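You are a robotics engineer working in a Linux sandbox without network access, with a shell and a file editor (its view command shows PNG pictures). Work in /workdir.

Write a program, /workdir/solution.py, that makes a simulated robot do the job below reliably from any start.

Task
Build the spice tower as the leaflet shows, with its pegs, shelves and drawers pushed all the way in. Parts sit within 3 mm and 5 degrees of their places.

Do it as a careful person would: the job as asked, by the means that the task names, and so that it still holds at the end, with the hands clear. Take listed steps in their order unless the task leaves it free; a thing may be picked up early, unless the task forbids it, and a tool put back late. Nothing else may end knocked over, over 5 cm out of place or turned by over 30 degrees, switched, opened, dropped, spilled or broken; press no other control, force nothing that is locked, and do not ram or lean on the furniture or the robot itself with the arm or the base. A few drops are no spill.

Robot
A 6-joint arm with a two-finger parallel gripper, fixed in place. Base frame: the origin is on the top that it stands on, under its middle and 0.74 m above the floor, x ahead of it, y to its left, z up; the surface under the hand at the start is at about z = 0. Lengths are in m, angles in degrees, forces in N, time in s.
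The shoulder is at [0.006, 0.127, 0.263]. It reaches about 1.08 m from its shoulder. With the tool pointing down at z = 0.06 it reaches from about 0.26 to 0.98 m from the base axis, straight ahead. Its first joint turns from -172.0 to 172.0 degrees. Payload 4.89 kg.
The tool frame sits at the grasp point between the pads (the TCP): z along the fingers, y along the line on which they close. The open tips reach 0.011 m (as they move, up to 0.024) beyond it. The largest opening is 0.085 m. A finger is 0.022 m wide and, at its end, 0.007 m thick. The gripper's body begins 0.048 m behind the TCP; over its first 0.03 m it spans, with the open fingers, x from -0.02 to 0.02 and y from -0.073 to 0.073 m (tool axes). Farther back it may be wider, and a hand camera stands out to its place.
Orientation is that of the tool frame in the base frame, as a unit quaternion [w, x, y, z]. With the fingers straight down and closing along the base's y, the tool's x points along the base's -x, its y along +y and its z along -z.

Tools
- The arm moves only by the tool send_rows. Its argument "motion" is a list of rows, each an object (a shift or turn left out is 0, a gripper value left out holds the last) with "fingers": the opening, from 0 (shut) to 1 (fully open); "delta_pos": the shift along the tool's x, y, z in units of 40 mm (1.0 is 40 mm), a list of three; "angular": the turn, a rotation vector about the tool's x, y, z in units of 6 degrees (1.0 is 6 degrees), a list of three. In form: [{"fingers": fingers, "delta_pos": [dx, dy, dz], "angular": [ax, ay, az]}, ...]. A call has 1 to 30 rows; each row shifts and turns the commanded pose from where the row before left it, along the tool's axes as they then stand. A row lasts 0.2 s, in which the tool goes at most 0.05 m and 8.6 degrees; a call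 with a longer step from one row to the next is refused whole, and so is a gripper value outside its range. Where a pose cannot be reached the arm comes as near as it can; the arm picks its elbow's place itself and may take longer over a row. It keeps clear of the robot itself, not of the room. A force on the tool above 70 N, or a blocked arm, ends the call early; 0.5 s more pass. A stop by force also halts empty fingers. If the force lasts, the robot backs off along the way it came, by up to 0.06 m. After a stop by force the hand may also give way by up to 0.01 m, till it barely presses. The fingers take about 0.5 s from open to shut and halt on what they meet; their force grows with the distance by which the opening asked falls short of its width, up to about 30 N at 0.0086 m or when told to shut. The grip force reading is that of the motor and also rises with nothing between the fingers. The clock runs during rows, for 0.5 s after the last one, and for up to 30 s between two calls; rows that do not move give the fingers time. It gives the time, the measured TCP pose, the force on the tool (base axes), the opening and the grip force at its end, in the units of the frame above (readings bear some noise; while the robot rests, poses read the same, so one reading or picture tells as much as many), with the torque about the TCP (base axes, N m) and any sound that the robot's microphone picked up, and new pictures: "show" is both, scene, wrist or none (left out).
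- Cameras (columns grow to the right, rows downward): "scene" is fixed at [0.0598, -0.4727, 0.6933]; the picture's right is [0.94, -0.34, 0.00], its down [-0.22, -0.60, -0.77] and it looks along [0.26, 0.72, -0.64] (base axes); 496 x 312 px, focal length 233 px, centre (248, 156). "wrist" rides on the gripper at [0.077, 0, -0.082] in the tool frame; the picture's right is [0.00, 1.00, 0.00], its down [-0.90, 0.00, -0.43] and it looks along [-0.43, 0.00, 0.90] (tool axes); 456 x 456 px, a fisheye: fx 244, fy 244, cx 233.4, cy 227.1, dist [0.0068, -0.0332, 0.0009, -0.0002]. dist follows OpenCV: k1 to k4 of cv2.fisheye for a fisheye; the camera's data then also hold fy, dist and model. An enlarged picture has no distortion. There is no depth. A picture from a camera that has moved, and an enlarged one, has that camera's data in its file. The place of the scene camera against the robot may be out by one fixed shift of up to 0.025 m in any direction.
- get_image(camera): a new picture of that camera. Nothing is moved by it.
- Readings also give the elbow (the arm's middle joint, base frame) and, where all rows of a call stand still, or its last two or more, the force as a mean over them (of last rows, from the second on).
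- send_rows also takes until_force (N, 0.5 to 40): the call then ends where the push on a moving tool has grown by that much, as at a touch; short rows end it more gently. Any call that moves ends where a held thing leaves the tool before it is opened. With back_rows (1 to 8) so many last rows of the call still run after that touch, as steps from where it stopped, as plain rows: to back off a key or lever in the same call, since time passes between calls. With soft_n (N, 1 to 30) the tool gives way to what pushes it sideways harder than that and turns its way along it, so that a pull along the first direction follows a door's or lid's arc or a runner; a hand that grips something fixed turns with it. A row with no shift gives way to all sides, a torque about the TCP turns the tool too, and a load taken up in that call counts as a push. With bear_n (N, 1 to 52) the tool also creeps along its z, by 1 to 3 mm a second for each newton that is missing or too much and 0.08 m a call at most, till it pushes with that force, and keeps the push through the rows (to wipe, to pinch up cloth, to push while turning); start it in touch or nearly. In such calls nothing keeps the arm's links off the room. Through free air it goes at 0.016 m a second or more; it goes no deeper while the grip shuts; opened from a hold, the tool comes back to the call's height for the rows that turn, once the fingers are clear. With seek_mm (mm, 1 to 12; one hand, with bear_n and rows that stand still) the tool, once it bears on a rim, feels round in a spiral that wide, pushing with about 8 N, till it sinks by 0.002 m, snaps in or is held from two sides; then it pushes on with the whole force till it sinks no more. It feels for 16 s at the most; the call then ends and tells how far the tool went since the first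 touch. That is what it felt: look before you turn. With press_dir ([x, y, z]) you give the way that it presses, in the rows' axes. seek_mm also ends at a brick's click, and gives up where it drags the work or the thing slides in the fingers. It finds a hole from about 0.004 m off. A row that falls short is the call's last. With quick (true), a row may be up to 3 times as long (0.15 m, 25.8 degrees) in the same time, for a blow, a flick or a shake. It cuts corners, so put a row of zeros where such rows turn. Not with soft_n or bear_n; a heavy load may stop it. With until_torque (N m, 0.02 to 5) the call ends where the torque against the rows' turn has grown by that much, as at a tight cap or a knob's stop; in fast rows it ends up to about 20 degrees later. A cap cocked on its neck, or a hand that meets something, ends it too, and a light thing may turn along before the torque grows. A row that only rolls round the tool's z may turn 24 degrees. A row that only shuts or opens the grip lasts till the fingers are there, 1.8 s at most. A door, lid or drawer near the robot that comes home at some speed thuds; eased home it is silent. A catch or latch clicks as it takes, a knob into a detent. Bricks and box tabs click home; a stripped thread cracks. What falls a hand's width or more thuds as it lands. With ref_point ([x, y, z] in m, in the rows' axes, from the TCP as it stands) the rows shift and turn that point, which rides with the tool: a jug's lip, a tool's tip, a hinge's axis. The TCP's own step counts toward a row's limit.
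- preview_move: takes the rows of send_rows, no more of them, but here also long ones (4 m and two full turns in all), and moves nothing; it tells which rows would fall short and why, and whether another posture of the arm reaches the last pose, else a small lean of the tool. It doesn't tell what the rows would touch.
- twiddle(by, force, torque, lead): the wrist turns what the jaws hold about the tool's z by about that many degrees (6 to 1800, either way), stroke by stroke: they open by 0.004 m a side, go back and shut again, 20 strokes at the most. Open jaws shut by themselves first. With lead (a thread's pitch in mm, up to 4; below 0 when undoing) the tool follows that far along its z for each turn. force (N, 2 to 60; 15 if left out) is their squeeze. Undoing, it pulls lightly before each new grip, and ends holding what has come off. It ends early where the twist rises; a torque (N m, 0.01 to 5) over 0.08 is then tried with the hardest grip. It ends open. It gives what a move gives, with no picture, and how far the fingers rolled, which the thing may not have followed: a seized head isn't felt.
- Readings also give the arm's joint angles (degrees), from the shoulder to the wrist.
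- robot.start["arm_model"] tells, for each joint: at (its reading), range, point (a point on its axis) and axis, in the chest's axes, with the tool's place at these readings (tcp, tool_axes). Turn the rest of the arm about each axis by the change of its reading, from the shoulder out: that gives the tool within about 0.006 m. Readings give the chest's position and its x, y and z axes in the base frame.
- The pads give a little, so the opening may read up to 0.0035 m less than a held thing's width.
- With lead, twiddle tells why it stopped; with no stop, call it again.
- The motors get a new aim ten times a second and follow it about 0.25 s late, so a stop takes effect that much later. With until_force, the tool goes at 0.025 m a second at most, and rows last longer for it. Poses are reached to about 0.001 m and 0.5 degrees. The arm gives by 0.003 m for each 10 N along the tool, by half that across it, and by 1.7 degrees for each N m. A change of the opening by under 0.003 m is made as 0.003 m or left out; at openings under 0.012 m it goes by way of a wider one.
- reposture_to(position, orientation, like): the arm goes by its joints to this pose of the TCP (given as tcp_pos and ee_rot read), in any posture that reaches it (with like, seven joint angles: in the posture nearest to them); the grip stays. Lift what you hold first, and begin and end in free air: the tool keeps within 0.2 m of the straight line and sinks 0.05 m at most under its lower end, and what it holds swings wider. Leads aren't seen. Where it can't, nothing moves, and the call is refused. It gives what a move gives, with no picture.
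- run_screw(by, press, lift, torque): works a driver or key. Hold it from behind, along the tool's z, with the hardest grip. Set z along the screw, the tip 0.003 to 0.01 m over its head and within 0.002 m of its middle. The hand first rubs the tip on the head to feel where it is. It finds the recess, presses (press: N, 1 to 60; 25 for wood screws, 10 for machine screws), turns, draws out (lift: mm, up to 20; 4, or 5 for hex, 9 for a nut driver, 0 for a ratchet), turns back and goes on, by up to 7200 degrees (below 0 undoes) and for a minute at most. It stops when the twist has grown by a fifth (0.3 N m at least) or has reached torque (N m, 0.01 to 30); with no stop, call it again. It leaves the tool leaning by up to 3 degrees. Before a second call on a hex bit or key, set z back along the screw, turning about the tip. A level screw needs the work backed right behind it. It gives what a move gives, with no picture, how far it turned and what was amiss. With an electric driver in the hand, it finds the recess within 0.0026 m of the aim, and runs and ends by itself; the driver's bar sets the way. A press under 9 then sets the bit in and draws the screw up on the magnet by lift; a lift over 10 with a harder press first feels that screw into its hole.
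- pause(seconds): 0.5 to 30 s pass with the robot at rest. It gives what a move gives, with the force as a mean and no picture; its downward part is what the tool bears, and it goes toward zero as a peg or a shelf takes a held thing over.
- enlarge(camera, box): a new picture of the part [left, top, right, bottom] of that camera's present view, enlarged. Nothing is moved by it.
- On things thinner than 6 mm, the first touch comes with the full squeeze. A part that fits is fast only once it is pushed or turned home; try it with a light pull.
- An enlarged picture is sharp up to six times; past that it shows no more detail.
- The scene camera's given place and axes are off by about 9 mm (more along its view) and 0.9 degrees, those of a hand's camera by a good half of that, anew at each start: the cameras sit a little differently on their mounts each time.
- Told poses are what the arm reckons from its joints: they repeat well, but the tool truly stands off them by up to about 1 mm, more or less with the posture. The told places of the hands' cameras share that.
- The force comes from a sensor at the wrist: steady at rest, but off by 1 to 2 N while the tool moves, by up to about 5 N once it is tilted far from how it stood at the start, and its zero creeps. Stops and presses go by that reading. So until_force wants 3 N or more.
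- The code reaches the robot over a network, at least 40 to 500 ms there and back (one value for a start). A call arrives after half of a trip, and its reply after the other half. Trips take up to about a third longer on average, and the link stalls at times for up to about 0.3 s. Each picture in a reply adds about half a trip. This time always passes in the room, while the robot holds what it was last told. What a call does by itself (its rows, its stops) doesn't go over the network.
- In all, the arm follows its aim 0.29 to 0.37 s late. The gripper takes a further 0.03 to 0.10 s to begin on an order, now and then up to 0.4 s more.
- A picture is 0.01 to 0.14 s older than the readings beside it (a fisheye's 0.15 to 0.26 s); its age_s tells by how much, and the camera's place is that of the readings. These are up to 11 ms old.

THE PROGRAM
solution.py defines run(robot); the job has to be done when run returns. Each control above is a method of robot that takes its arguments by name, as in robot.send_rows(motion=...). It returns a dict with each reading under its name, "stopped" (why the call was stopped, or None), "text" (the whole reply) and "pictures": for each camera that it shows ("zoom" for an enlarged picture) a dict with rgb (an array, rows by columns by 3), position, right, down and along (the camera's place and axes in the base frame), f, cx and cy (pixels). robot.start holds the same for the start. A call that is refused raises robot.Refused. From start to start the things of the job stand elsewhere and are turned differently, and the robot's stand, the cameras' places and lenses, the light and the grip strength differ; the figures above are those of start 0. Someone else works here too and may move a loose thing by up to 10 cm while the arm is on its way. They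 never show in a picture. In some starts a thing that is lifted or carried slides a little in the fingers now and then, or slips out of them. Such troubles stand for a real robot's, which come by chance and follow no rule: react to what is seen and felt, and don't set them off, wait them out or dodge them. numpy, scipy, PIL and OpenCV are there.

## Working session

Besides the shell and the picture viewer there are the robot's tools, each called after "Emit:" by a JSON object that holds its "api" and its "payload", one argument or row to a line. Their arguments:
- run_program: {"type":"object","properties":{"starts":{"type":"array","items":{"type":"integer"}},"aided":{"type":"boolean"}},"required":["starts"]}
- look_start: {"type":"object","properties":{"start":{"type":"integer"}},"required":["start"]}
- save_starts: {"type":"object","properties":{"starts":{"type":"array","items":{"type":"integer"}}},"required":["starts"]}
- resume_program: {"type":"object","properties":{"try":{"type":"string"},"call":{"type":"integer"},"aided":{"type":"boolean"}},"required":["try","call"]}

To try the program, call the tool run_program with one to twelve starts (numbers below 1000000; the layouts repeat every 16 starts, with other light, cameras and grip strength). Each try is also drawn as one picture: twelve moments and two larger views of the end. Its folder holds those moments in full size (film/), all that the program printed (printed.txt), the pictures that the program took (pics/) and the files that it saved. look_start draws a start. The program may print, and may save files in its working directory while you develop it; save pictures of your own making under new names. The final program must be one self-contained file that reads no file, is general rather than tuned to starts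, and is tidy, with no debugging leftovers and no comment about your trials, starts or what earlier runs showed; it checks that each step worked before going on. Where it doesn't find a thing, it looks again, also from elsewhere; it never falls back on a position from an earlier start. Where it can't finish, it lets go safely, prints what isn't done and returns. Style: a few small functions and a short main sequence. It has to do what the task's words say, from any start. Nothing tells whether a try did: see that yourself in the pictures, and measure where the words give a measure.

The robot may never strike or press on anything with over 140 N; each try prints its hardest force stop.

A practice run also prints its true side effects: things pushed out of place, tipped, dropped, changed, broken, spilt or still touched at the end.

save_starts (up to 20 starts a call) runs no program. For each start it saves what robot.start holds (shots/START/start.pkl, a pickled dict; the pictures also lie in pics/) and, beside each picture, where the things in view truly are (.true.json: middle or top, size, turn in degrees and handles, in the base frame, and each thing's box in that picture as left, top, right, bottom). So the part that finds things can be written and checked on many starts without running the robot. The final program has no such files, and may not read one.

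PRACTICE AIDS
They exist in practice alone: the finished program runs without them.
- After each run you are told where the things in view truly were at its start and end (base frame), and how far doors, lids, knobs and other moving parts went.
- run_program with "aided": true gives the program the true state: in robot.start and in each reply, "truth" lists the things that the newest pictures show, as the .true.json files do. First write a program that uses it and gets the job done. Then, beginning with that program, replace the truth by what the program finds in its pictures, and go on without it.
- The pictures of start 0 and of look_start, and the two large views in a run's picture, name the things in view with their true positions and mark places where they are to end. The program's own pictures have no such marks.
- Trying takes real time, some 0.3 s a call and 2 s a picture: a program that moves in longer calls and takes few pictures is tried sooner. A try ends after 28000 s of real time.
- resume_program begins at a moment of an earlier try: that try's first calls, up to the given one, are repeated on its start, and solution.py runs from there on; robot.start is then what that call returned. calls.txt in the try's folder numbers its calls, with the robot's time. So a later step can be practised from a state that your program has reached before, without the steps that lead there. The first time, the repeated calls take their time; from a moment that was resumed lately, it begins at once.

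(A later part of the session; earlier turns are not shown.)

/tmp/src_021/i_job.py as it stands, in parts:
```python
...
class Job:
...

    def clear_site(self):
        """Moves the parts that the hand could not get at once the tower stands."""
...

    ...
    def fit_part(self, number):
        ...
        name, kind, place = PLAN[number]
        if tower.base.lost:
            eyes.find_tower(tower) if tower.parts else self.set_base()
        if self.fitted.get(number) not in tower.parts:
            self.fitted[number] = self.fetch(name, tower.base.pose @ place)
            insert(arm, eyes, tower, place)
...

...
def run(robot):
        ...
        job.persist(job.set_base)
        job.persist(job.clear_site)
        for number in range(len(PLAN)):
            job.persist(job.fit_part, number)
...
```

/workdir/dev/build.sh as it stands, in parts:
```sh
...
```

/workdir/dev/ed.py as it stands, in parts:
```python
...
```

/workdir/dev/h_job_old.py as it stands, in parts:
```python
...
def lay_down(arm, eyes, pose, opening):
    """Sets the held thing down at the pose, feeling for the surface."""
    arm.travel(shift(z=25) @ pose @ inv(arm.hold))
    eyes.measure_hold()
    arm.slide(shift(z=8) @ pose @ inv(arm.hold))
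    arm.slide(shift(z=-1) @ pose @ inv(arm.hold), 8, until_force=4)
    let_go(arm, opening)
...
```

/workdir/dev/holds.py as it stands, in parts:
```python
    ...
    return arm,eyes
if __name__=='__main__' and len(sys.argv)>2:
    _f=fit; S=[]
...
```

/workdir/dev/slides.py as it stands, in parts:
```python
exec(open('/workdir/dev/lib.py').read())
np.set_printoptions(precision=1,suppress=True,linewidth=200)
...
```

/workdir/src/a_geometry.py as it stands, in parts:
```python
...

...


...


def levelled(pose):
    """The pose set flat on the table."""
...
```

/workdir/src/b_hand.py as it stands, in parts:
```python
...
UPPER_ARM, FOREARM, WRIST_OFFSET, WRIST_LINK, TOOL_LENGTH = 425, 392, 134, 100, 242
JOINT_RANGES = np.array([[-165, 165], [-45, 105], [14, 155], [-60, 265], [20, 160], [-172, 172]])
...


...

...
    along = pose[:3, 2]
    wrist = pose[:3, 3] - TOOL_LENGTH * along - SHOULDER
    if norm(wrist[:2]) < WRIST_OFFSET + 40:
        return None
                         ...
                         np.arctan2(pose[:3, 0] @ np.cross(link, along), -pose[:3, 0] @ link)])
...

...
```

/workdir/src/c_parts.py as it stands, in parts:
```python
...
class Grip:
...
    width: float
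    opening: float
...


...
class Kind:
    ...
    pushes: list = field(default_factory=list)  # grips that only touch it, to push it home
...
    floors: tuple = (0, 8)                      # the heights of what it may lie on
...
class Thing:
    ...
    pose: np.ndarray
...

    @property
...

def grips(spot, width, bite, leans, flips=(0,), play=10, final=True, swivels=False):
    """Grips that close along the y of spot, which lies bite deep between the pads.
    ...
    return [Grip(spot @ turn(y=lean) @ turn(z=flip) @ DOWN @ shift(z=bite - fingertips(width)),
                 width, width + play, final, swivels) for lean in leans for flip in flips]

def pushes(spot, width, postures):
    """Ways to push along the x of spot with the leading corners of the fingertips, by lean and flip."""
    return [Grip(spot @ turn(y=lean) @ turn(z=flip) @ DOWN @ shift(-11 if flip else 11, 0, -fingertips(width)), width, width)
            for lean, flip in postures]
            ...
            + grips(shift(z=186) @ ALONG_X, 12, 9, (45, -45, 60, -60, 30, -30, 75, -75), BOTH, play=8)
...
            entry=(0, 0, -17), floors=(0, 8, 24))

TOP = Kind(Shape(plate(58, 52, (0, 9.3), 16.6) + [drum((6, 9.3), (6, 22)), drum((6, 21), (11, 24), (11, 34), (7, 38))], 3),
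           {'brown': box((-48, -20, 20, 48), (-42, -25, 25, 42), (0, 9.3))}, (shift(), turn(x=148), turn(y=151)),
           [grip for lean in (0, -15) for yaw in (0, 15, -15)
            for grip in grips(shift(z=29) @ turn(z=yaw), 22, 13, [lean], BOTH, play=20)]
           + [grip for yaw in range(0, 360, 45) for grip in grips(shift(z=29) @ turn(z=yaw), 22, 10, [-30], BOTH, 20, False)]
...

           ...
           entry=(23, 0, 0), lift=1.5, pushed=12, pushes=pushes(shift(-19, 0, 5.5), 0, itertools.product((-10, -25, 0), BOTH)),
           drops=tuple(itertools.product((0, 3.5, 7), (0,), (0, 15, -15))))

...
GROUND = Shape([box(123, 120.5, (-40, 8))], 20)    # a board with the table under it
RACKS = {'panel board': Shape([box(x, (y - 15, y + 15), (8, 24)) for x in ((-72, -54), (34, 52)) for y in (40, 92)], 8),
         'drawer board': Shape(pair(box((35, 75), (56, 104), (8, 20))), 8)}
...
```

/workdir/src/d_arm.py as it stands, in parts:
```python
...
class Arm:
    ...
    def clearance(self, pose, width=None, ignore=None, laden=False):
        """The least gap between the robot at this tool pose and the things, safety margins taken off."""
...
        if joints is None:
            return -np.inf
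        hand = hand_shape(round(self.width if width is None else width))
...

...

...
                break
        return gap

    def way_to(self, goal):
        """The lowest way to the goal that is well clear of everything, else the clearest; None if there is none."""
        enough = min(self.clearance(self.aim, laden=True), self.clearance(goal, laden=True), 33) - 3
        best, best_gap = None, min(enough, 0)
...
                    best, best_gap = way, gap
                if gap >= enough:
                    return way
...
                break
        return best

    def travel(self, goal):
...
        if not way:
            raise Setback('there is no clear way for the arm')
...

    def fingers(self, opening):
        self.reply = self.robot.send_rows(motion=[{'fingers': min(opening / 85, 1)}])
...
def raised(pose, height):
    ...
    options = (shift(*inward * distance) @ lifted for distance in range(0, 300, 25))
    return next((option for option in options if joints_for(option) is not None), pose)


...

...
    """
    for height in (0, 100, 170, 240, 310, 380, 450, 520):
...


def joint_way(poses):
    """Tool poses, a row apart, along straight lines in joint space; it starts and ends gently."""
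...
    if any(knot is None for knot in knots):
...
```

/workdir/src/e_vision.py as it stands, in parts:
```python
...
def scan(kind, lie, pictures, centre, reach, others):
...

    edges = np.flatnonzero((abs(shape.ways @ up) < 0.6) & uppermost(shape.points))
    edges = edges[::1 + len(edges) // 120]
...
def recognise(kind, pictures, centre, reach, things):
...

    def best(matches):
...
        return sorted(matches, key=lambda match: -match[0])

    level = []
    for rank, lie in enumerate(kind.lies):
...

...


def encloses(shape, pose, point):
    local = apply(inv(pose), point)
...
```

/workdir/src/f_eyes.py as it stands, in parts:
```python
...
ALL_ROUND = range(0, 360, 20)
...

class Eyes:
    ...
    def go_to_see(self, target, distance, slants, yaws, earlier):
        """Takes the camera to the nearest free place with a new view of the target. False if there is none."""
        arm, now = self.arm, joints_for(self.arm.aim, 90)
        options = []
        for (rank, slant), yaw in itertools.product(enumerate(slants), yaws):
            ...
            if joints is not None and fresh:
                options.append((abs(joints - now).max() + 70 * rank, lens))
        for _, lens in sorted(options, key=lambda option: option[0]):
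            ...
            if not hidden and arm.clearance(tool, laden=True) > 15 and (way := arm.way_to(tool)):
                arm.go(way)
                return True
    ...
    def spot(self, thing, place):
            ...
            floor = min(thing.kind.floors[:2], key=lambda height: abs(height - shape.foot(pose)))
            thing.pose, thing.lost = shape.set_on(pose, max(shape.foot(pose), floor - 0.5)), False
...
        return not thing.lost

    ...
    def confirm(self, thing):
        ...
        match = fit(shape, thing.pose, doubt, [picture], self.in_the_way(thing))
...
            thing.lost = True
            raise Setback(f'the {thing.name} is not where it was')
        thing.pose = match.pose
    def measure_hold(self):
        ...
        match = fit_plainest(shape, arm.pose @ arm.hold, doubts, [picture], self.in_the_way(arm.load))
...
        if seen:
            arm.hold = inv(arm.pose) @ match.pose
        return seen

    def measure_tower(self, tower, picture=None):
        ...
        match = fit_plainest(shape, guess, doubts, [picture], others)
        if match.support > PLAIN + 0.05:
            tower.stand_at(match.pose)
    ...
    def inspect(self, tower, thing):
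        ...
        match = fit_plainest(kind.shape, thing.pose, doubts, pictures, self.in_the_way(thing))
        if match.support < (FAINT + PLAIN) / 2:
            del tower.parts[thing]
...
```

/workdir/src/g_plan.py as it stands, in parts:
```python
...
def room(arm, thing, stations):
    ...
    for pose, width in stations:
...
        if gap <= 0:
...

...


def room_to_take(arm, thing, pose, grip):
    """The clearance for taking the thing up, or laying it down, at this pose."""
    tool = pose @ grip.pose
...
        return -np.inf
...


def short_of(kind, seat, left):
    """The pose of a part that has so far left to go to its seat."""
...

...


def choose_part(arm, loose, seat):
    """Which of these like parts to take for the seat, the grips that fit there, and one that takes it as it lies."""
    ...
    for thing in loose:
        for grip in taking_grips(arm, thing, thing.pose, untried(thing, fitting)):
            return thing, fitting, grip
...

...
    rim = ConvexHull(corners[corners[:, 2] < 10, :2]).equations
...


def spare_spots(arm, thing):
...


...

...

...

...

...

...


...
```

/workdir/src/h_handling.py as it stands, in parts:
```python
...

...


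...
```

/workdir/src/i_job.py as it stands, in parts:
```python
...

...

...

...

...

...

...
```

```bash
cd /workdir && cp -r src /tmp/src_021
cat > /tmp/e.py <<'E'
exec(open('dev/ed.py').read())
# ---- joints
sub(B,"[10, 155]","[14, 155]")
sub(B,'''def joints_for(pose):
    """The joint angles that put the TCP at the pose, or None if they are out of range."""''','''def joints_for(pose, slack=0):
    """The joint angles that put the TCP at the pose, or None if they are out of range by more than the slack."""''')
sub(B,"    return joints if ((joints >= JOINT_RANGES[:, 0]) & (joints <= JOINT_RANGES[:, 1])).all() else None",
      "    return joints if abs(outside(joints, *JOINT_RANGES.T)).max() <= slack else None")
sub(B,"[-172, 172]])\n","[-172, 172]])\nLEEWAY = 7    # how far a joint may pass the range that is planned with\n")
# ---- parts
sub(C,'''    final: bool         # the part can be fitted with it; the others only serve to lay it anew
''','''    final: bool = False      # the part can be fitted with it; the others only serve to lay it anew
    swivels: bool = False    # the part has to hang upright from it, or it turns between the pads
''')
sub(C,"    pose: np.ndarray    # the tool in the part's frame","    pose: np.ndarray         # the tool in the part's frame")
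sub(C,"    drops: tuple = ((0, 0),)                    # the heights and tilts at which it may be let go",
      "    drops: tuple = ((0, 0, 0),)                 # the heights, and tilts about the tool's x and y, to let it go at")
sub(C,'''    lost: bool = False    # it is no longer at this pose
''','''    lost: bool = False                         # it is no longer at this pose
    tries: list = field(default_factory=list)  # the grips that were tried on it, each with where it lay
''')
sub(C,"play=10, final=True):","play=10, final=True, swivels=False):")
sub(C,"width, width + play, final) for","width, width + play, final, swivels) for")
sub(C,"width, width, False)","width, width)")
cut(C,"            + [grip for face in BOTH for grip in grips(turn(z=face) @ shift(2.5","            entry=(0, 0, -17)",
'''            + [grip for x, z, lean in ((3.8, 175, 45), (5.5, 172, 30), (1.5, 177, 60)) for face in BOTH
               for grip in grips(turn(z=face) @ shift(x, 0, z), 32, 0, [lean], BOTH, play=14, swivels=True)]
            + [grip for z, width, lean in ((-14, 50, 100), (178, 32, 80)) for face in BOTH
               for grip in grips(turn(z=face) @ shift(z=z), width, 2, [lean], BOTH, play=12, final=False)],
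''')
sub(C,"(0, 9.3))}, (shift(),),","(0, 9.3))}, (shift(), turn(x=148), turn(y=151)),")
sub(C,'''BOTH, 20, False)],
           entry=(0, 0, -36))''','''BOTH, 20, False)]
           + [grip for yaw, edge in ((0, 58), (90, 52), (180, 58), (270, 52))
              for grip in grips(turn(z=yaw) @ shift(edge, 0, 4.6) @ turn(y=90) @ ALONG_X, 9.3, 14, (0, 25, -25), BOTH, 20, False)],
           entry=(0, 0, -36), drops=((0, 0, 0), (0, 28, 0), (0, -28, 0)))''')
sub(C,"itertools.product((0, 3.5, 7), (0, 15, -15))","itertools.product((0, 3.5, 7), (0,), (0, 15, -15))")
# ---- arm
sub(D,"        joints = joints_for(pose)\n        if joints is None:\n            return -np.inf","        joints = joints_for(pose, LEEWAY)\n        if joints is None:\n            return -np.inf")
cut(D,"    def slide(self","    def fingers(self",'''    def slide(self, goals, speed=100, **options):
        """Goes straight to the goal, or through each of several, at the speed in mm/s."""
        poses = [self.aim]
        for goal in np.reshape(goals, (-1, 4, 4)):
            start, change = poses[-1], between(poses[-1], goal)
            count = int(max(norm(change[:3]) * 5 / speed, norm(change[3:]) / 5.5)) + 1
            poses += [start @ step(change * (k + 1) / count) for k in range(count)]
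        return self.follow(poses[1:], **options)

    def gap_along(self, way, floor):
        """The least clearance along the way, taken from its ends inwards; it gives up once that is down to the floor."""
        gap = np.inf if way else -np.inf
        for k in np.argsort(-abs(np.arange(len(way)) - len(way) / 2)):
            gap = min(gap, self.clearance(way[k], laden=True))
            if self.load and self.grip.swivels:
                gap = min(gap, 3 * (tilt(self.aim @ self.hold) + 20 - tilt(way[k] @ self.hold)))
            if gap <= floor:
                break
        return gap

    def way_to(self, goal):
        """The lowest way to the goal that is well clear of everything, else the clearest; None if there is none."""
        enough = min(self.clearance(self.aim, laden=True), self.clearance(goal, laden=True), 33) - 3
        best, best_gap = None, min(enough, 0)
        for first, last in itertools.product((0, 60, 130), repeat=2):
            for knots, toll in routes(self.aim @ shift(z=-first), goal @ shift(z=-last), self.load and self.grip.swivels):
                way, floor = joint_way([self.aim, *knots, goal]), best_gap + toll * bool(best)
                gap = self.gap_along(way, floor)
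                if gap > floor:
                    best, best_gap = way, gap
                if gap >= enough:
                    return way
            if best_gap > 4:
                break
        return best

    def travel(self, goal):
        way = self.way_to(goal)
        if not way:
            raise Setback('there is no clear way for the arm')
        self.go(way)

    def go(self, way):
        if not self.follow(way):
            raise Setback(f"the arm was stopped on its way: {self.reply['stopped']}")

''')
sub(D,'''def joint_way(poses):''','''def routes(start, end, upright):
    """Poses to pass between two, from low to high, each list with the clearance that its detour has to earn.

    Upright routes turn the tool about the vertical only.
    """
    for height in (0, 100, 170, 240, 310, 380, 450, 520):
        up, down = ([raised(pose, z) for z in (*np.arange(pose[2, 3], height, 90), height)] for pose in (start, end))
        angle, across = heading(down[-1] @ inv(up[-1])), (down[-1] - up[-1])[:3, 3]
        for whole in (angle, angle - 360 * np.sign(angle)) if upright else ():
            yield up + [shift(*across * share) @ swung(up[-1], up[-1][:3, 3], (0, 0, whole * share))
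                        for share in np.arange(1, 8) / 8] + down[::-1], 0
        yield up + down[::-1], 0
    for height in (380, 520):
        yield [start, raised(start, height), HUB, raised(end, height), end], 8


def joint_way(poses):''')
sub(D,"knots = [joints_for(pose) for pose in poses]","knots = [joints_for(pose, LEEWAY) for pose in poses]")
sub(A,'''def levelled(pose):''','''def tilt(pose):
    return np.degrees(np.arccos(min(pose[2, 2], 1)))


def swung(pose, point, rotation):
    """The pose turned about the point by a rotation vector."""
    return shift(*point) @ turn(*rotation) @ shift(*-point) @ pose


def levelled(pose):''')
# ---- vision
sub(E,"(abs(shape.ways @ up) < 0.3)","(abs(shape.ways @ up) < 0.6)")
cut(E,"    def intrudes(pose):","    level = []",'''    def best(matches):
        boards = [(GROUND, thing.pose) for thing in things if thing.name in BOARDS]
        matches = [(rating - 0.15 * (small and any(collide(shape, pose, *other) for other in others)), pose, odds)
                   for rating, pose, odds in matches
                   if not (small and (shape.foot(pose) < -4 or any(collide(shape, pose, *board) for board in boards)))]
        return sorted(matches, key=lambda match: -match[0])

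''')
sub(E,'''def encloses(''','''def collide(shape, pose, other, place):
    """Whether two shapes, each at its pose, reach well into each other."""
    return norm(apply(pose, shape.middle) - apply(place, other.middle)) < shape.radius + other.radius and min(
        other.distance(apply(inv(place) @ pose, shape.points)).min(), shape.distance(apply(inv(pose) @ place, other.points)).min()) < -4.5


def encloses(''')
# ---- eyes
sub(F,"SURE, STILL_THERE = 0.32, 0.2    # the rating of a thing that is found, and the support for one where it was thought to be",
      "SURE, PLAIN, FAINT = 0.32, 0.2, 0.11    # the rating of a thing that is found; the support for one that is measured, or just there")
sub(F,"joints_for(self.arm.aim)\n","joints_for(self.arm.aim, 90)\n")
sub(F,"abs(joints - (joints if now is None else now)).max()","abs(joints - now).max()")
sub(F,"arm.travel(tool, way)","arm.go(way)")
sub(F,'''max(shape.foot(pose), floor - 0.5)), False
''','''max(shape.foot(pose), floor - 0.5)), False
            for other in self.arm.known(thing):
                other.lost = other.name not in BOARDS and other.kind is not STAND and collide(shape, thing.pose, other.kind.shape, other.pose)
''')
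sub(F,'''        if match.support < STILL_THERE:
            thing.lost = True
            raise Setback(f'the {thing.name} is not where it was')''','''        if match.support < FAINT:
            thing.lost = True
            raise Setback(f'the {thing.name} is not where it was')''')
sub(F,'''        if match.support > STILL_THERE:
            arm.hold = inv(arm.pose) @ match.pose
        return match.support > STILL_THERE
''','''        seen = match.support > (FAINT if arm.load.kind is PEG else PLAIN)
        if seen:
            arm.hold = inv(arm.pose) @ match.pose
        return seen
''')
sub(F,"STILL_THERE + 0.05","PLAIN + 0.05",0)
sub(F,"match.support < STILL_THERE","match.support < (FAINT + PLAIN) / 2")
# ---- plan
sub(G,"gap = min(gap, arm.clearance(pose, width, ignore=thing))","gap = min(gap, -np.inf if joints_for(pose) is None else arm.clearance(pose, width, ignore=thing))")
cut(G,"def room_to_take(","def short_of(",'''def lifting(thing, pose, grip):
    """The poses through which a thing is lifted. If it would swivel in the grip, it is first stood up on its far end."""
    poses = [pose]
    if grip.swivels:
        end, axis = apply(pose, thing.kind.shape.low * (0, 0, 1)), unit(np.cross(pose[:3, 2], (0, 0, 1)))
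        poses = [swung(pose, end, axis * angle) for angle in np.linspace(0, tilt(pose), 19)]
    return poses + [shift(z=25) @ poses[-1]]


def room_to_take(arm, thing, pose, grip):
    """The clearance for taking the thing up, or laying it down, at this pose."""
    tool = pose @ grip.pose
    if tool[2, 2] > STEEPEST or room(arm, thing, [(tool, grip.opening)]) <= 0:
        return -np.inf
    poses = lifting(thing, pose, grip)
    return room(arm, thing, [(tool @ shift(z=-back), grip.opening) for back in (0, 30, 60)]
                + [(lifted @ grip.pose, grip.width) for lifted in poses[:-1:3] + poses[-1:]])


''')
sub(G,'''def choose_part(arm, loose, seat):''','''def untried(thing, candidates):
    """Those of the grips that have not come to nothing twice on the thing where it lies."""
    here = [grip for grip, place in thing.tries if norm(place - thing.middle) < 8]
    return [grip for grip in candidates if here.count(grip) < 2]


def choose_part(arm, loose, seat):''')
sub(G,"taking_grips(arm, thing, thing.pose, fitting):","taking_grips(arm, thing, thing.pose, untried(thing, fitting)):")
sub(G,"    return sorted(taking_grips(arm, thing, thing.pose, thing.kind.grips), key=lambda grip: round((thing.pose @ grip.pose)[2, 2], 1))",
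      "    return sorted(taking_grips(arm, thing, thing.pose, untried(thing, thing.kind.grips)),\n                  key=lambda grip: round((thing.pose @ grip.pose)[2, 2], 1))")
sub(G,'''def spare_spots(arm, thing):''','''def inland(arm, spots):
    """How far the spots lie within the part of the table that the things of the job span."""
    corners = np.vstack([apply(thing.pose, thing.kind.shape.corners) for thing in arm.known() if thing.kind is not STAND])
    rim = ConvexHull(corners[corners[:, 2] < 10, :2]).equations
    return -(spots[..., :2] @ rim[:, :2].T + rim[:, 2]).max(-1)


def spare_spots(arm, thing):''')
sub(G,'''    corners = np.vstack([apply(other.pose, other.kind.shape.corners) for other in arm.known() if other.kind is not STAND])
    rim = ConvexHull(corners[corners[:, 2] < 10, :2]).equations
''','')
sub(G,"spots[(spots[:, :2] @ rim[:, :2].T + rim[:, 2]).max(1) < -45]","spots[inland(arm, spots) > 45]")
cut(G,"    shape, pivot = thing.kind.shape, shift(*thing","def takers(",'''    shape = thing.kind.shape
    for (lift, *tilts), grip in itertools.product(thing.kind.drops, candidates):
        swing = swung(shift(), shape.middle, grip.pose[:3, :2] @ tilts)
        for pose in poses:
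            if (pose @ swing @ grip.pose)[2, 2] < STEEPEST:
                tilted = shape.set_on(pose @ swing, shape.foot(pose) + lift)
                if hand_shape(round(grip.width)).foot(tilted @ grip.pose) > shape.foot(pose) + 1 \\
                        and room_to_take(arm, thing, tilted, grip) > 0.7:
                    yield grip, tilted


''')
sub(G,'''def staged(arm, things):''','''def shove_plan(arm, thing):
    """Where the shut fingers begin and end a push that takes the thing into the open; None if they have no room."""
    shape, hand = thing.kind.shape, hand_shape(0)

    def merit(frame):
        gaps = [free_space(arm, thing, shift(*frame[:3, 0] * far + (0, 0, 1.5)) @ thing.pose) for far in (12, 30, 50, 70)]
        return min(gaps[-1], 60) + 8 * min(*gaps, 0) + 2 * min(inland(arm, apply(frame, (70, 0, 0))), 20) + RANDOM.normal(0, 5)

    for frame in sorted((shift(*thing.middle) @ turn(z=yaw) for yaw in range(0, 360, 15)), key=merit)[:-9:-1]:
        outline = apply(inv(frame) @ thing.pose, shape.points)
        outline = outline[abs(outline[:, 1]) < 12]
        rear = outline[outline[:, 0] < outline[:, 0].min() + 8]
        for height, cant, lean, aside, roll in itertools.product((rear[:, 2].min() + 2, rear[:, 2].max() - 3), (0, 25, -25, 45, -45),
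                                                                 (0, -30, 20), (0, 5, -5), (0, 180, 90, -90)):
            posture = turn(x=cant) @ turn(y=lean) @ turn(z=roll) @ DOWN @ shift(z=-fingertips(0))
            tools = [frame @ hand.set_on(shift(rear[:, 0].min() + far, aside) @ posture, height) for far in (-22, 0, 20, 40, 60)]
            if room(arm, None, [(tools[0] @ shift(z=-back), 0) for back in (0, 30, 60)]) > 0 \\
                    and room(arm, thing, [(tool, 0) for tool in (*tools, tools[-1] @ shift(z=-60))]) > 0:
                return tools[0], tools[-1]


def staged(arm, things):''')
# ---- handling
sub(H,"    arm.fingers(grip.opening)\n    arm.travel(thing.pose","    thing.tries.append((grip, thing.middle))\n    arm.fingers(grip.opening)\n    arm.travel(thing.pose")
sub(H,"    if not arm.slide(shift(z=25) @ arm.aim, 50) or not eyes.measure_hold():",
      "    if not arm.slide([pose @ grip.pose for pose in lifting(thing, arm.aim @ arm.hold, grip)[1:]], 50) or not eyes.measure_hold():")
sub(H,'''    arm.travel(shift(z=25) @ pose @ inv(arm.hold))
    eyes.measure_hold()
    arm.slide(shift(z=12) @ pose @ inv(arm.hold), 50)
''','''    *lowering, above = lifting(arm.load, pose, arm.grip)
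    arm.travel(above @ inv(arm.hold))
    eyes.measure_hold()
    arm.slide([shift(z=12) @ lower @ inv(arm.hold) for lower in lowering[::-1]], 50)
''')
sub(H,'''def ease(arm''','''def shove(arm, start, end):
    """Pushes what lies between these poses along with the shut fingers, gently."""
    arm.fingers(0)
    arm.travel(start @ shift(z=-60))
    arm.slide(start @ shift(z=-30))
    if ease(arm, [start], speed=25) < 2:
        arm.slide(end, 25, until_force=6)
    arm.slide(arm.aim @ shift(z=-60), 70)


def ease(arm''')
# ---- job
sub(I,"tries=6","tries=10")
cut(I,"    def clear_site(self):","    def fit_part(",'''    def push_out(self, thing):
        """Pushes a part that cannot be taken into the open. False if there is no way."""
        plan, thing.lost = shove_plan(self.arm, thing), True
        if plan:
            shove(self.arm, *plan)
        return bool(plan)

    def find_lost(self):
        if any(thing.lost for thing in (self.tower.base, *self.tower.parts)):
            if self.tower.parts:
                self.eyes.find_tower(self.tower)
            else:
                self.set_base()
        for thing in self.arm.things:
            if thing.lost:
                self.eyes.find(thing)

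    def lay_out(self, number):
        """Readies the parts for a step of the plan while the tower is not yet in the hand's way."""
        arm, site = self.arm, self.tower.base.pose
        name, kind, place = PLAN[number]
        stage = staged(arm, arm.things + [Thing('tower', assembly(3), site)])
        for thing in [thing for thing in arm.things if thing.name == name] * 3:
            self.find_lost()
            _, fitting, grip = choose_part(stage, [thing], site @ place)
            if not (grip or kind is not PEG and takers(stage, thing) or self.lay_anew(thing, fitting, stage)):
                thing.lost = False

    def fetch(self, name, place):
        """Takes a part of that name in a grip with which it can be fitted, laying it anew if need be."""
        arm, eyes = self.arm, self.eyes
        loose = [thing for thing in arm.things if thing.name == name and thing not in self.tower.parts]
        for _ in range(5):
            self.find_lost()
            thing, fitting, grip = choose_part(arm, loose, self.tower.base.pose @ place)
            if grip:
                take(arm, eyes, thing, grip)
                return thing
            if not (any(self.lay_anew(thing, fitting, arm) for thing in loose) or any(map(self.push_out, loose))):
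                break
        raise Setback(f'the {name} cannot be taken the right way')

''')
sub(I,'''        if tower.base.lost:
            eyes.find_tower(tower) if tower.parts else self.set_base()
''','''        self.find_lost()
''')
sub(I,"self.fetch(name, tower.base.pose @ place)","self.fetch(name, place)")
sub(I,'''        job.persist(job.clear_site)
''','''        for number in (3, 5, 7, 8, 9):
            job.persist(job.lay_out, number)
''')
E
python3 /tmp/e.py && dev/build.sh && python3 -c "import solution" && sed -n '/def lay_anew/,/def push_out/p' src/i_job.py
```

```text
1707 solution.py
    def lay_anew(self, thing, fitting, stage):
        """Moves or turns a part so that it comes nearer to being taken for fitting. False if there is no way."""
        plan, thing.lost = regrip_plan(stage, thing, takers(self.arm, thing), fitting), True
        if plan:
            take(self.arm, self.eyes, thing, plan[0])
            lay_down(self.arm, self.eyes, plan[1])
        return bool(plan)

    def push_out(self, thing):
```

```bash
cd /workdir && cat > /tmp/e.py <<'E'
exec(open('dev/ed.py').read())
sub(B,"< WRIST_OFFSET + 40:","< WRIST_OFFSET + 40 - slack:")
sub(F,"joints_for(self.arm.aim, 90)","joints_for(self.arm.aim, 30)")
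sub(D,"if joints_for(option) is not None), pose)","if joints_for(option, LEEWAY - 2) is not None), pose)")
cut(I,"        plan, thing.lost = regrip_plan(","    def find_lost(",'''        plan = regrip_plan(stage, thing, takers(self.arm, thing), fitting)
        if plan:
            take(self.arm, self.eyes, thing, plan[0])
            lay_down(self.arm, self.eyes, plan[1])
            thing.lost = True
        return bool(plan)

    def push_out(self, thing):
        """Pushes a part that cannot be taken into the open. False if there is no way."""
        plan, thing.lost = shove_plan(self.arm, thing), True
        if plan:
            shove(self.arm, *plan)
        return bool(plan)

''')
cut(I,"    def lay_out(self","    def fetch(",'''    def lay_out(self):
        """Readies the small parts while the tower is not yet in the hand's way."""
        arm, site = self.arm, self.tower.base.pose
        stage = staged(arm, arm.things + [Thing('tower', assembly(3), site)])
        for thing in arm.things * 3:
            self.find_lost()
            fitting = [grip for name, _, place in PLAN[3:] if name == thing.name for grip in fitting_grips(stage, thing, site @ place)]
            if fitting and not any(taking_grips(stage, thing, thing.pose, fitting if thing.kind is PEG else thing.kind.grips)):
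                self.lay_anew(thing, fitting, stage)

''')
sub(I,"            if not (any(self.lay_anew(thing, fitting, arm) for thing in loose) or any(map(self.push_out, loose))):",
      "            if not fitting or not (any(self.lay_anew(thing, fitting, arm) for thing in loose) or any(map(self.push_out, loose))):")
sub(I,'''        for number in (3, 5, 7, 8, 9):
            job.persist(job.lay_out, number)
''','''        job.persist(job.lay_out)
''')
E
python3 /tmp/e.py; cat > dev/t10.py <<'E'
"t10.py n_random steps layout... : dry run of the whole plan incl. regrips, with random drops at these steps (e.g. 0,1,4)"
exec(open('/workdir/dev/lib.py').read())
import os
np.set_printoptions(precision=0,suppress=True,linewidth=200)
def settle(kind,pose):
    lie=max(kind.lies[:1 if kind is TOP and pose[2,2]>0 else 99],key=lambda l:l[2,:3]@pose[2,:3]); R=(pose@inv(lie))
    return shift(*apply(pose,kind.shape.middle)[:2],0)@turn(z=heading(R))@lying(kind.shape,lie,8*(kind.shape.foot(pose)>7.5))
def ways_ok(arm,t,g,goal):
    "is there a way to the grip and from there to the goal pose of the thing"
    arm.aim=HUB; arm.load=None; r=''
    arm.reply=dict(arm.reply,grip_width=g.opening/1000)
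    if not arm.way_to(t.pose@g.pose@shift(z=-60)): r+='!to'
    arm.reply=dict(arm.reply,grip_width=g.width/1000)
    arm.aim=lifting(t,t.pose,g)[-1]@g.pose; arm.load,arm.grip,arm.hold=t,g,inv(g.pose)
    if not arm.way_to(goal@g.pose): r+='!from'
    arm.load=None
    if r: t.tries+=[(g,t.middle)]*2
    return r
def chain(arm,loose,seat):
    out=[]
    for _ in range(7):
        t,fitting,g=choose_part(arm,loose,seat)
        if g:
            r=ways_ok(arm,t,g,short_of(t.kind,seat,norm(t.kind.entry)+40)); out.append(f'G{t.kind.grips.index(g)}'+r)
            if r: continue
            return t,out
        for t in loose:
            p=regrip_plan(arm,t,takers(arm,t),fitting)
            if p:
                r=ways_ok(arm,t,p[0],lifting(t,p[1],p[0])[-1]); out.append(f'r{t.kind.grips.index(p[0])}'+r)
                if not r: t.pose=settle(t.kind,p[1])
                break
        else:
            t=loose[0]; p=shove_plan(arm,t)
            if not p: break
            d=(p[1]-p[0])[:3,3]; t.pose=shift(*unit(d)*(norm(d)-15))@t.pose; out.append('S')
    return loose[0],out+['NONE']
def setup(l):
    arm=Arm(Fake(l)); T=layout(l); T.sort(key=lambda t:t.name!='panel board'); arm.things+=T; g={t.name:t for t in T}
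    home=g['leaflet'].pose
    for d in (0,80,-80,100,-100,140,-140,180,-180):
        if not hinders(arm,g['leaflet'],home@shift(y=20*(d!=0))@shift(d)): break
    g['leaflet'].pose=home@shift(d); b=g['base']; f=f'/tmp/site{l}.pkl'
    if not os.path.exists(f): pickle.dump(b.pose if workable(arm,b.pose,3) else choose_site(arm,b)[1],open(f,'wb'))
    b.pose=pickle.load(open(f,'rb'))
    return arm,T,g
if __name__=='__main__' and len(sys.argv)>3:
  steps=[int(x) for x in sys.argv[2].split(',')]
  for l in map(int,sys.argv[3:]):
    rng=np.random.default_rng(l)
    arm,T,g=setup(l); t0=time.time(); left=list(T); out=[]; extra=[]
    site=g['base'].pose; stage=staged(arm, arm.things + [Thing('tower', assembly(3), site)])
    for t in T*3:
        fitting = [grip for name, _, place in PLAN[3:] if name == t.name for grip in fitting_grips(stage, t, site @ place)]
        if fitting and not any(taking_grips(stage, t, t.pose, fitting if t.kind is PEG else t.kind.grips)):
            p=regrip_plan(stage,t,takers(arm,t),fitting); out.append(f"e-{t.name[:2]}{p and t.kind.grips.index(p[0])}")
            if p: t.pose=settle(t.kind,p[1])
    for n,(name,kind,place) in enumerate(PLAN):
        seat=g['base'].pose@place; loose=[t for t in left if t.name==name]
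        for k in range(int(sys.argv[1]) if n in steps else 0):
            t=loose[0]; keep=t.pose
            for _ in range(200):
                li=rng.integers(len(kind.lies)) if kind is not SIDE else 2+rng.integers(2); f=rng.uniform(0,.9); xy=keep[:2,3]*(1-f)+f*seat[:2,3]+rng.normal(0,35,2)
                t.pose=shift(*xy)@turn(z=rng.uniform(0,360))@lying(kind.shape,kind.lies[li],0)
                onb=any((b.kind.shape.distance(apply(inv(b.pose)@t.pose,kind.shape.points))<0).any() for b in T if b.name in BOARDS)
                t.pose=shift(z=8*onb)@t.pose
                if free_space(arm,t,shift(z=.5)@t.pose)>0.5: break
            t1=time.time(); d=norm(xy-site[:2,3]); extra.append(f'{name[:2]}{li}@{d:.0f}:'+''.join(chain(arm,[t],seat)[1])+(f'({time.time()-t1:.0f}s)' if time.time()-t1>8 else '')); t.pose=keep; t.tries.clear()
        t,c=chain(arm,loose,seat); out.append(name[:2]+':'+''.join(c)); left.remove(t); t.pose=seat
    print(l,*out,round(time.time()-t0),*(['\n   ']+extra if extra else []),flush=True)
E
rm -f /tmp/site*.pkl; (timeout 560 python3 dev/t10.py 0 0 0 1 2 3 4 5 6 7 > /tmp/o1 2>&1 & timeout 560 python3 dev/t10.py 0 0 8 9 10 11 12 13 14 15 > /tmp/o2 2>&1; wait); cat /tmp/o1 /tmp/o2
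```

```text
0 e-pe41 e-pe30 si:G0 si:G6 to:G0 pe:G1 pe:G0 sh:G1 sh:G1 gr:r2G1 ye:G1 bl:G1 20
1 e-pe0 si:G17 si:G8 to:G6 pe:G0 pe:G0!to!fromG1!to!fromG2!to!fromG3!to!fromr78!tor79!tor80!toNONE sh:G1 sh:G1 gr:G1 ye:G1 bl:G1 42
2 e-pe82 si:G0 si:G2 to:G0 pe:G0 pe:G0 sh:G1 sh:G1 gr:r2G1 ye:r22G1 bl:G1 18
3 e-pe41 e-ye16 si:G0 si:G2 to:G0 pe:G2 pe:G0 sh:G1 sh:G1 gr:r2G0 ye:G1 bl:G1 13
4 e-pe31 si:G0 si:G2 to:G0 pe:G0 pe:G0 sh:G1 sh:G1 gr:r2G0 ye:r8G0 bl:G1 12
5 si:G0 si:G2 to:G0 pe:G0 pe:G1 sh:G1 sh:G0 gr:G1 ye:r2G1 bl:G1 9
6 e-pe32 si:G0 si:G2 to:G0 pe:G0 pe:G0 sh:G1 sh:G1 gr:r2G0 ye:G0 bl:r2G0 14
7 e-pe32 si:G0 si:G6 to:G0 pe:G0 pe:G0 sh:G1 sh:G1 gr:r2G0 ye:r14G0 bl:G1 13
8 e-pe104 e-pe41 si:G0 si:G6 to:G0 pe:G0 pe:G0 sh:G1 sh:G1 gr:G1 ye:r2G0 bl:G1 29
9 e-pe104 e-pe41 si:G2 si:G8 to:G0 pe:G0 pe:G0 sh:G1 sh:G1 gr:G1 ye:r2G0 bl:G1 35
10 e-pe0 si:G0 si:G6 to:G0 pe:G0!toG1!toG2!toG3!toG0 pe:r78!tor79!tor80!tor81!tor82!fromr83!fromr174!toNONE sh:G1 sh:G1 gr:G1 ye:G0 bl:G1 50
11 si:G0 si:G2 to:r15G6 pe:G0 pe:G0 sh:G2 sh:G0 gr:G1 ye:r2G1 bl:G1 13
12 si:G0 si:G2 to:G10 pe:G0 pe:G0 sh:G2 sh:G1 gr:G1 ye:G0 bl:G0 6
13 si:G0 si:G6 to:G0 pe:G0 pe:G0 sh:G2 sh:G1 gr:G1 ye:r2G0 bl:G1 9
14 e-pe174 si:G0 si:G6 to:G0 pe:G0 pe:G0 sh:G2 sh:G1 gr:r2G0 ye:r2G0 bl:G1 14
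15 e-pe30 si:G0 si:G0 to:G0 pe:G0 pe:G0 sh:G1 sh:G1 gr:r2G0 ye:r6G0 bl:r2G0 20
```

```bash
cd /workdir && cat > /tmp/a.py <<'E'
__name__='x'
exec(open('dev/t10.py').read())
for l in (10,1):
    arm,T,g=setup(l); site=g['base'].pose
    left=list(T)
    for name,kind,place in PLAN[:3]:
        t=[t for t in left if t.name==name][0]; left.remove(t); t.pose=site@place
    print('site',site[:2,3],heading(site),'leaflet',g['leaflet'].middle)
    for t in [t for t in T if t.name=='peg']:
        gr=PEG.grips[0]; goal=t.pose@gr.pose@shift(z=-60); arm.reply=dict(arm.reply,grip_width=gr.opening/1000); arm.aim=HUB
        print(t.middle,joints_for(goal),arm.clearance(goal),arm.clearance(HUB),bool(arm.way_to(goal)))
        for knots,toll in list(routes(HUB,goal,False))[3::2]:
            way=joint_way([HUB,*knots,goal]); c=[arm.clearance(p) for p in way]
            if way: k=np.argmin(c); print('  ',len(way),k,round(c[k]),way[k][:3,3],joints_for(way[k],30),why(arm,way[k],24))
            else: print('  none')
E
python3 /tmp/a.py
```

```text
site [ 405. -489.] -1.1510663928899083 leaflet [ 134. -515.  132.]
[ 468. -610.   16.] [-66.  44.  83. 127.  90.  21.] -10.85356835471713 50 True
   19 18 -11 [ 467. -593.   94.] [-66.  44.  83. 127.  90.  21.] side-6,top-11
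   21 20 -11 [ 467. -593.   94.] [-66.  44.  83. 127.  90.  21.] side-6,top-11
   24 23 -11 [ 467. -593.   94.] [-66.  44.  83. 127.  90.  21.] side-6,top-11
   24 22 -11 [ 471. -601.  111.] [-66.  43.  81. 124.  90.  21.] side-3,top-11
[ 503. -660.   17.] [-65.  51.  69. 120.  90.  23.] 12.682002105873849 50 True
   20 19 13 [ 502. -643.   95.] [-65.  51.  69. 120.  90.  23.] 
   22 21 13 [ 502. -643.   95.] [-65.  51.  69. 120.  90.  23.] 
   25 24 13 [ 502. -643.   95.] [-65.  51.  69. 120.  90.  23.] 
   25 24 13 [ 502. -643.   95.] [-65.  51.  69. 120.  90.  23.] 
site [ 409. -499.] 0.17068226226135264 leaflet [ 131. -569.  132.]
[ 469. -704.   17.] [-69.  58.  56. 113.  90. 151.] 45.804780818154114 50 True
   34 33 46 [ 482. -715.   95.] [-69.  58.  56. 113.  90. 151.] 
   38 37 46 [ 482. -715.   95.] [-69.  58.  56. 113.  90. 151.] 
   42 41 46 [ 482. -715.   95.] [-69.  58.  56. 113.  90. 151.] 
   42 41 46 [ 482. -715.   95.] [-69.  58.  56. 113.  90. 151.] 
[ 487. -637.   17.] [-66.  47.  76. 123.  90.  21.] -9.956793672146741 50 True
   19 18 -10 [ 486. -620.   95.] [-66.  47.  76. 123.  90.  21.] top-10
   21 20 -10 [ 486. -620.   95.] [-66.  47.  76. 123.  90.  21.] top-10
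   25 24 -10 [ 486. -620.   95.] [-66.  47.  76. 123.  90.  21.] top-10
   25 24 -10 [ 486. -620.   95.] [-66.  47.  76. 123.  90.  21.] top-10
```

```bash
cd /workdir && cat > /tmp/a.py <<'E'
__name__='x'
exec(open('dev/t10.py').read())
for l in (10,1):
    arm,T,g=setup(l); site=g['base'].pose
    stage=staged(arm, arm.things + [Thing('tower', assembly(3), site)])
    for t in T*3:
        fitting = [grip for name, _, place in PLAN[3:] if name == t.name for grip in fitting_grips(stage, t, site @ place)]
        if fitting and not any(taking_grips(stage, t, t.pose, fitting if t.kind is PEG else t.kind.grips)):
            p=regrip_plan(stage,t,takers(arm,t),fitting)
            if p: t.pose=settle(t.kind,p[1]); tt=t
    left=list(T)
    for name,kind,place in PLAN[:3]:
        t=[t for t in left if t.name==name][0]; left.remove(t); t.pose=site@place
    for t in [tt]:
        gr=PEG.grips[0]; goal=t.pose@gr.pose@shift(z=-60); arm.reply=dict(arm.reply,grip_width=gr.opening/1000); arm.aim=HUB
        print(t.middle,joints_for(goal),arm.clearance(goal),arm.clearance(HUB),bool(arm.way_to(goal)))
        for knots,toll in list(routes(HUB,goal,False))[3::2]:
            way=joint_way([HUB,*knots,goal]); c=[arm.clearance(p) for p in way]
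            if way: k=np.argmin(c); print('  ',len(way),k,round(c[k]),way[k][:3,3],joints_for(way[k],30),why(arm,way[k],24))
            else: print('  none')
E
python3 /tmp/a.py
```

```text
[ 280. -440.    9.] [ -80.   23.  122.  146.   90. -170.] 14.598651268769125 50 False
   21 19 -1 [ 280. -459.  106.] [ -80.   21.  121.  143.   90. -170.] 
   24 22 -1 [ 280. -459.  107.] [ -80.   21.  121.  143.   90. -170.] top-0
   27 25 -1 [ 280. -459.  107.] [ -80.   21.  121.  142.   90. -170.] top-1
   28 25 -7 [ 285. -486.  139.] [ -80.   20.  116.  136.   90. -170.] top-7
[ 286. -460.    9.] [ -79.   25.  119.  144.   90. -169.] 12.7451775493608 50 False
   21 18 -1 [ 286. -479.  144.] [ -79.   19.  117.  135.   90. -169.] top-1
   24 22 -1 [ 286. -479.  107.] [ -79.   23.  118.  141.   90. -169.] top-1
   27 25 -2 [ 286. -479.  107.] [ -79.   23.  118.  141.   90. -169.] top-1
   28 25 -6 [ 291. -504.  139.] [ -79.   22.  113.  135.   90. -169.] top-7
```

```bash
cd /workdir && cat > /tmp/e.py <<'E'
exec(open('dev/ed.py').read())
cut(D,"    def way_to(self","    def travel(",'''    def way_out(self, pose):
        """The pose, or one a little way off, from which the tool can best be raised."""
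        enough = min(self.clearance(pose, laden=True) - 3, 12)
        moves = [(0, 0, 0), (0, 0, -60), (0, 0, -130), *[turn(z=yaw)[:3, 0] * far - (0, 0, 10) for far in (25, 70) for yaw in range(0, 360, 45)]]
        return max((pose @ shift(*move) for move in moves),
                   key=lambda out: min(self.gap_along(joint_way([pose, *climb(out, 380)]), -5), enough))

    def way_to(self, goal):
        """The lowest way to the goal that is well clear of everything, else the clearest; None if there is none."""
        enough = min(self.clearance(self.aim, laden=True), self.clearance(goal, laden=True), 33) - 3
        best, best_gap = None, min(enough, 0)
        for out in (np.copy, self.way_out):
            for knots, toll in routes(out(self.aim), out(goal), self.load and self.grip.swivels):
                way, floor = joint_way([self.aim, *knots, goal]), best_gap + toll * bool(best)
                gap = self.gap_along(way, floor)
                if gap > floor:
                    best, best_gap = way, gap
                if gap >= enough:
                    return way
            if best_gap > 4:
                break
        return best

''')
sub(D,"        up, down = ([raised(pose, z) for z in (*np.arange(pose[2, 3], height, 90), height)] for pose in (start, end))\n","        up, down = climb(start, height), climb(end, height)\n")
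sub(D,"yield [start, raised(start, height), HUB, raised(end, height), end], 8","yield climb(start, height) + [HUB] + climb(end, height)[::-1], 8")
sub(D,"def routes(",'''def climb(pose, height):
    return [pose] + [raised(pose, z) for z in np.arange(height, pose[2, 3], -90)[::-1]]


def routes(''')
E
python3 /tmp/e.py; (timeout 570 python3 dev/t10.py 4 0,1 10 0 2 3 4 5 6 7 > /tmp/o1 2>&1 & timeout 570 python3 dev/t10.py 4 0,1 1 8 9 11 12 13 14 15 > /tmp/o2 2>&1; wait); cat /tmp/o1 /tmp/o2
```

```text
10 e-pe0 si:G0 si:G6 to:G0 pe:G0 pe:G0 sh:G1 sh:G1 gr:G1 ye:G0 bl:G1 158 
    si3@118:SSSNONE(20s) si3@19:NONE(9s) si3@119:SSSNONE(20s) si2@22:NONE(14s) si3@135:SSSNONE(22s) si2@107:SSSSNONE(23s) si2@395:SSNONE(11s) si2@114:SSSSNONE(25s)
0 e-pe41 e-pe30 si:G0 si:G6 to:G0 pe:G1 pe:G0 sh:G1 sh:G1 gr:r2G1 ye:G1 bl:G1 165 
    si2@54:SNONE(16s) si3@117:SSSSSSSNONE(22s) si2@115:G26 si2@396:SSSSSSNONE(27s) si2@230:SSSSSSr38NONE(25s) si3@130:SSSSSSSNONE(21s) si2@128:SSSSSNONE(20s) si2@119:SSSSSSSNONE(21s)
2 e-pe82 si:G0 si:G2 to:G0 pe:G0 pe:G0 sh:G1 sh:G1 gr:r2G1 ye:r22G1 bl:G1 151 
    si3@293:SNONE(16s) si3@122:SSSSSSSNONE(23s) si3@436:SSSSSSSNONE(19s) si3@139:SSSSSNONE(19s) si3@137:SSNONE(15s) si2@138:SSSSSSSNONE(23s) si3@128:SSSNONE(20s) si3@124:G28
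1 e-pe0 si:G17 si:G8 to:G6 pe:G0 pe:G0 sh:G1 sh:G1 gr:G1 ye:G1 bl:G1 179 
    si2@112:G26 si2@118:G34 si3@393:SNONE si3@129:SSSSSNONE(31s) si2@110:SSSSSSSNONE(31s) si2@404:SSSNONE(12s) si2@131:SSSNONE(20s) si2@134:SSSSSSSNONE(59s)
8 e-pe104 e-pe41 si:G0 si:G6 to:G0 pe:G0 pe:G0 sh:G1 sh:G1 gr:G1 ye:r2G0 bl:G1 174 
    si3@389:SSSSSSSNONE(18s) si2@162:SSSSSNONE(18s) si2@128:G26 si3@179:SSSSSSSNONE(21s) si3@299:SSSSSSSNONE(20s) si2@154:SSSSSSSNONE(30s) si2@124:SSSSSSSNONE(22s) si3@102:SSNONE(22s)
9 e-pe104 e-pe41 si:G2 si:G8 to:G0 pe:G0 pe:G0 sh:G1 sh:G1 gr:G1 ye:r2G0 bl:G1 190 
    si2@302:NONE si3@151:SSSSNONE(17s) si3@127:SSSSSr44G36(17s) si2@158:SSSSSSSNONE(20s) si2@133:SSSSSSSNONE(44s) si2@125:SSSSSSSNONE(21s) si3@149:SSSSSNONE(23s) si2@342:SSSSSSSNONE(18s)
```

```bash
cd /workdir && cat > /tmp/a.py <<'E'
__name__='x'
exec(open('dev/t10.py').read())
from collections import Counter
for l in (2,8,0):
    arm,T,g=setup(l); site=g['base'].pose
    print(l,'site',site[:2,3],round(heading(site)),[(t.name,t.middle[:2].round().tolist(),round(heading(t.pose))) for t in T if t.name in ('leaflet',*BOARDS)])
    S=[t for t in T if t.name=='side']
    for n in (0,1):
        t=S[n]; seat=site@PLAN[n][2]
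        fitting=fitting_grips(arm,t,seat); F=[g_ for g_ in fitting if g_.swivels]
        t.pose=shift(*(t.middle[:2]+site[:2,3])/2)@lying(SIDE.shape,SIDE.lies[2],8)
        print(' fitting',[SIDE.grips.index(x) for x in F],'spots',[s.round().tolist() for s in spare_spots(arm,t)])
        poses=spare_poses(arm,t); flat=[p for p in poses if abs(p[2,0])>.9]
        C=Counter()
        for p in flat:
            for gr in F:
                if (p@gr.pose)[2,2]>STEEPEST: continue
                ps=lifting(t,p,gr); r='ok'
                for i,(q,w) in enumerate([(p@gr.pose@shift(z=-b),gr.opening) for b in (0,30,60)]+[(x@gr.pose,gr.width) for x in ps[:-1:3]+ps[-1:]]):
                    y=why(arm,q,w,t)
                    if y: r=f"{i}:"+''.join(c for c in y if not c.isdigit() and c not in '-[](), ')[:14]; break
                C[r]+=1
        print('  poses',len(poses),'flat',len(flat),C.most_common(8))
        t.pose=seat
E
python3 /tmp/a.py
```

```text
2 site [ 468. -420.] -90 [('panel board', [210.0, -480.0], 0), ('drawer board', [726.0, -480.0], -13), ('leaflet', [507.0, -184.0], -6)]
 fitting [26, 27, 28, 29, 30, 31, 32, 33, 34, 35] spots [[435.0, -580.0, 0.0], [210.0, -280.0, 0.0], [503.0, -556.0, 0.0], [235.0, -505.0, 8.0], [378.0, -322.0, 0.0], [385.0, -530.0, 0.0], [285.0, -305.0, 0.0], [578.0, -343.0, 0.0]]
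  poses 32 flat 0 []
 fitting [28, 29, 30, 31, 32, 33] spots [[435.0, -580.0, 0.0], [210.0, -280.0, 0.0], [503.0, -556.0, 0.0], [235.0, -505.0, 8.0], [385.0, -530.0, 0.0], [378.0, -322.0, 0.0], [285.0, -305.0, 0.0], [578.0, -343.0, 0.0]]
  poses 36 flat 0 []
8 site [ 358. -483.] -86 [('panel board', [110.0, -480.0], 0), ('drawer board', [604.0, -447.0], 2), ('leaflet', [518.0, -186.0], -6)]
 fitting [26, 28, 29, 30, 31, 32, 33] spots [[210.0, -280.0, 0.0], [310.0, -355.0, 0.0], [385.0, -355.0, 0.0], [245.0, -209.0, 0.0], [135.0, -305.0, 0.0], [160.0, -505.0, 8.0], [110.0, -405.0, 8.0], [260.0, -430.0, 0.0]]
  poses 28 flat 4 [('0:ik', 11), ('0:side', 3)]
 fitting [28, 30, 31, 32, 33] spots [[210.0, -280.0, 0.0], [310.0, -355.0, 0.0], [385.0, -355.0, 0.0], [245.0, -209.0, 0.0], [135.0, -305.0, 0.0], [160.0, -505.0, 8.0], [110.0, -430.0, 8.0], [260.0, -430.0, 0.0]]
  poses 32 flat 4 [('0:ik', 8), ('8:ik', 2)]
0 site [655.   8.] -44 [('panel board', [494.0, -187.0], 38), ('drawer board', [845.0, 174.0], 44), ('leaflet', [478.0, 220.0], 54)]
 fitting [26, 27, 28, 29, 30, 31, 32, 33] spots [[351.0, -44.0, 0.0], [583.0, 105.0, 0.0], [524.0, 39.0, 0.0], [680.0, -123.0, 0.0], [741.0, -57.0, 0.0], [723.0, 300.0, 0.0], [579.0, -215.0, 8.0], [627.0, 171.0, 0.0]]
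  poses 12 flat 0 []
 fitting [28, 29, 30, 31, 32, 33] spots [[351.0, -44.0, 0.0], [583.0, 105.0, 0.0], [680.0, -123.0, 0.0], [524.0, 39.0, 0.0], [741.0, -57.0, 0.0], [723.0, 300.0, 0.0], [579.0, -215.0, 8.0], [627.0, 171.0, 0.0]]
  poses 16 flat 0 []
```

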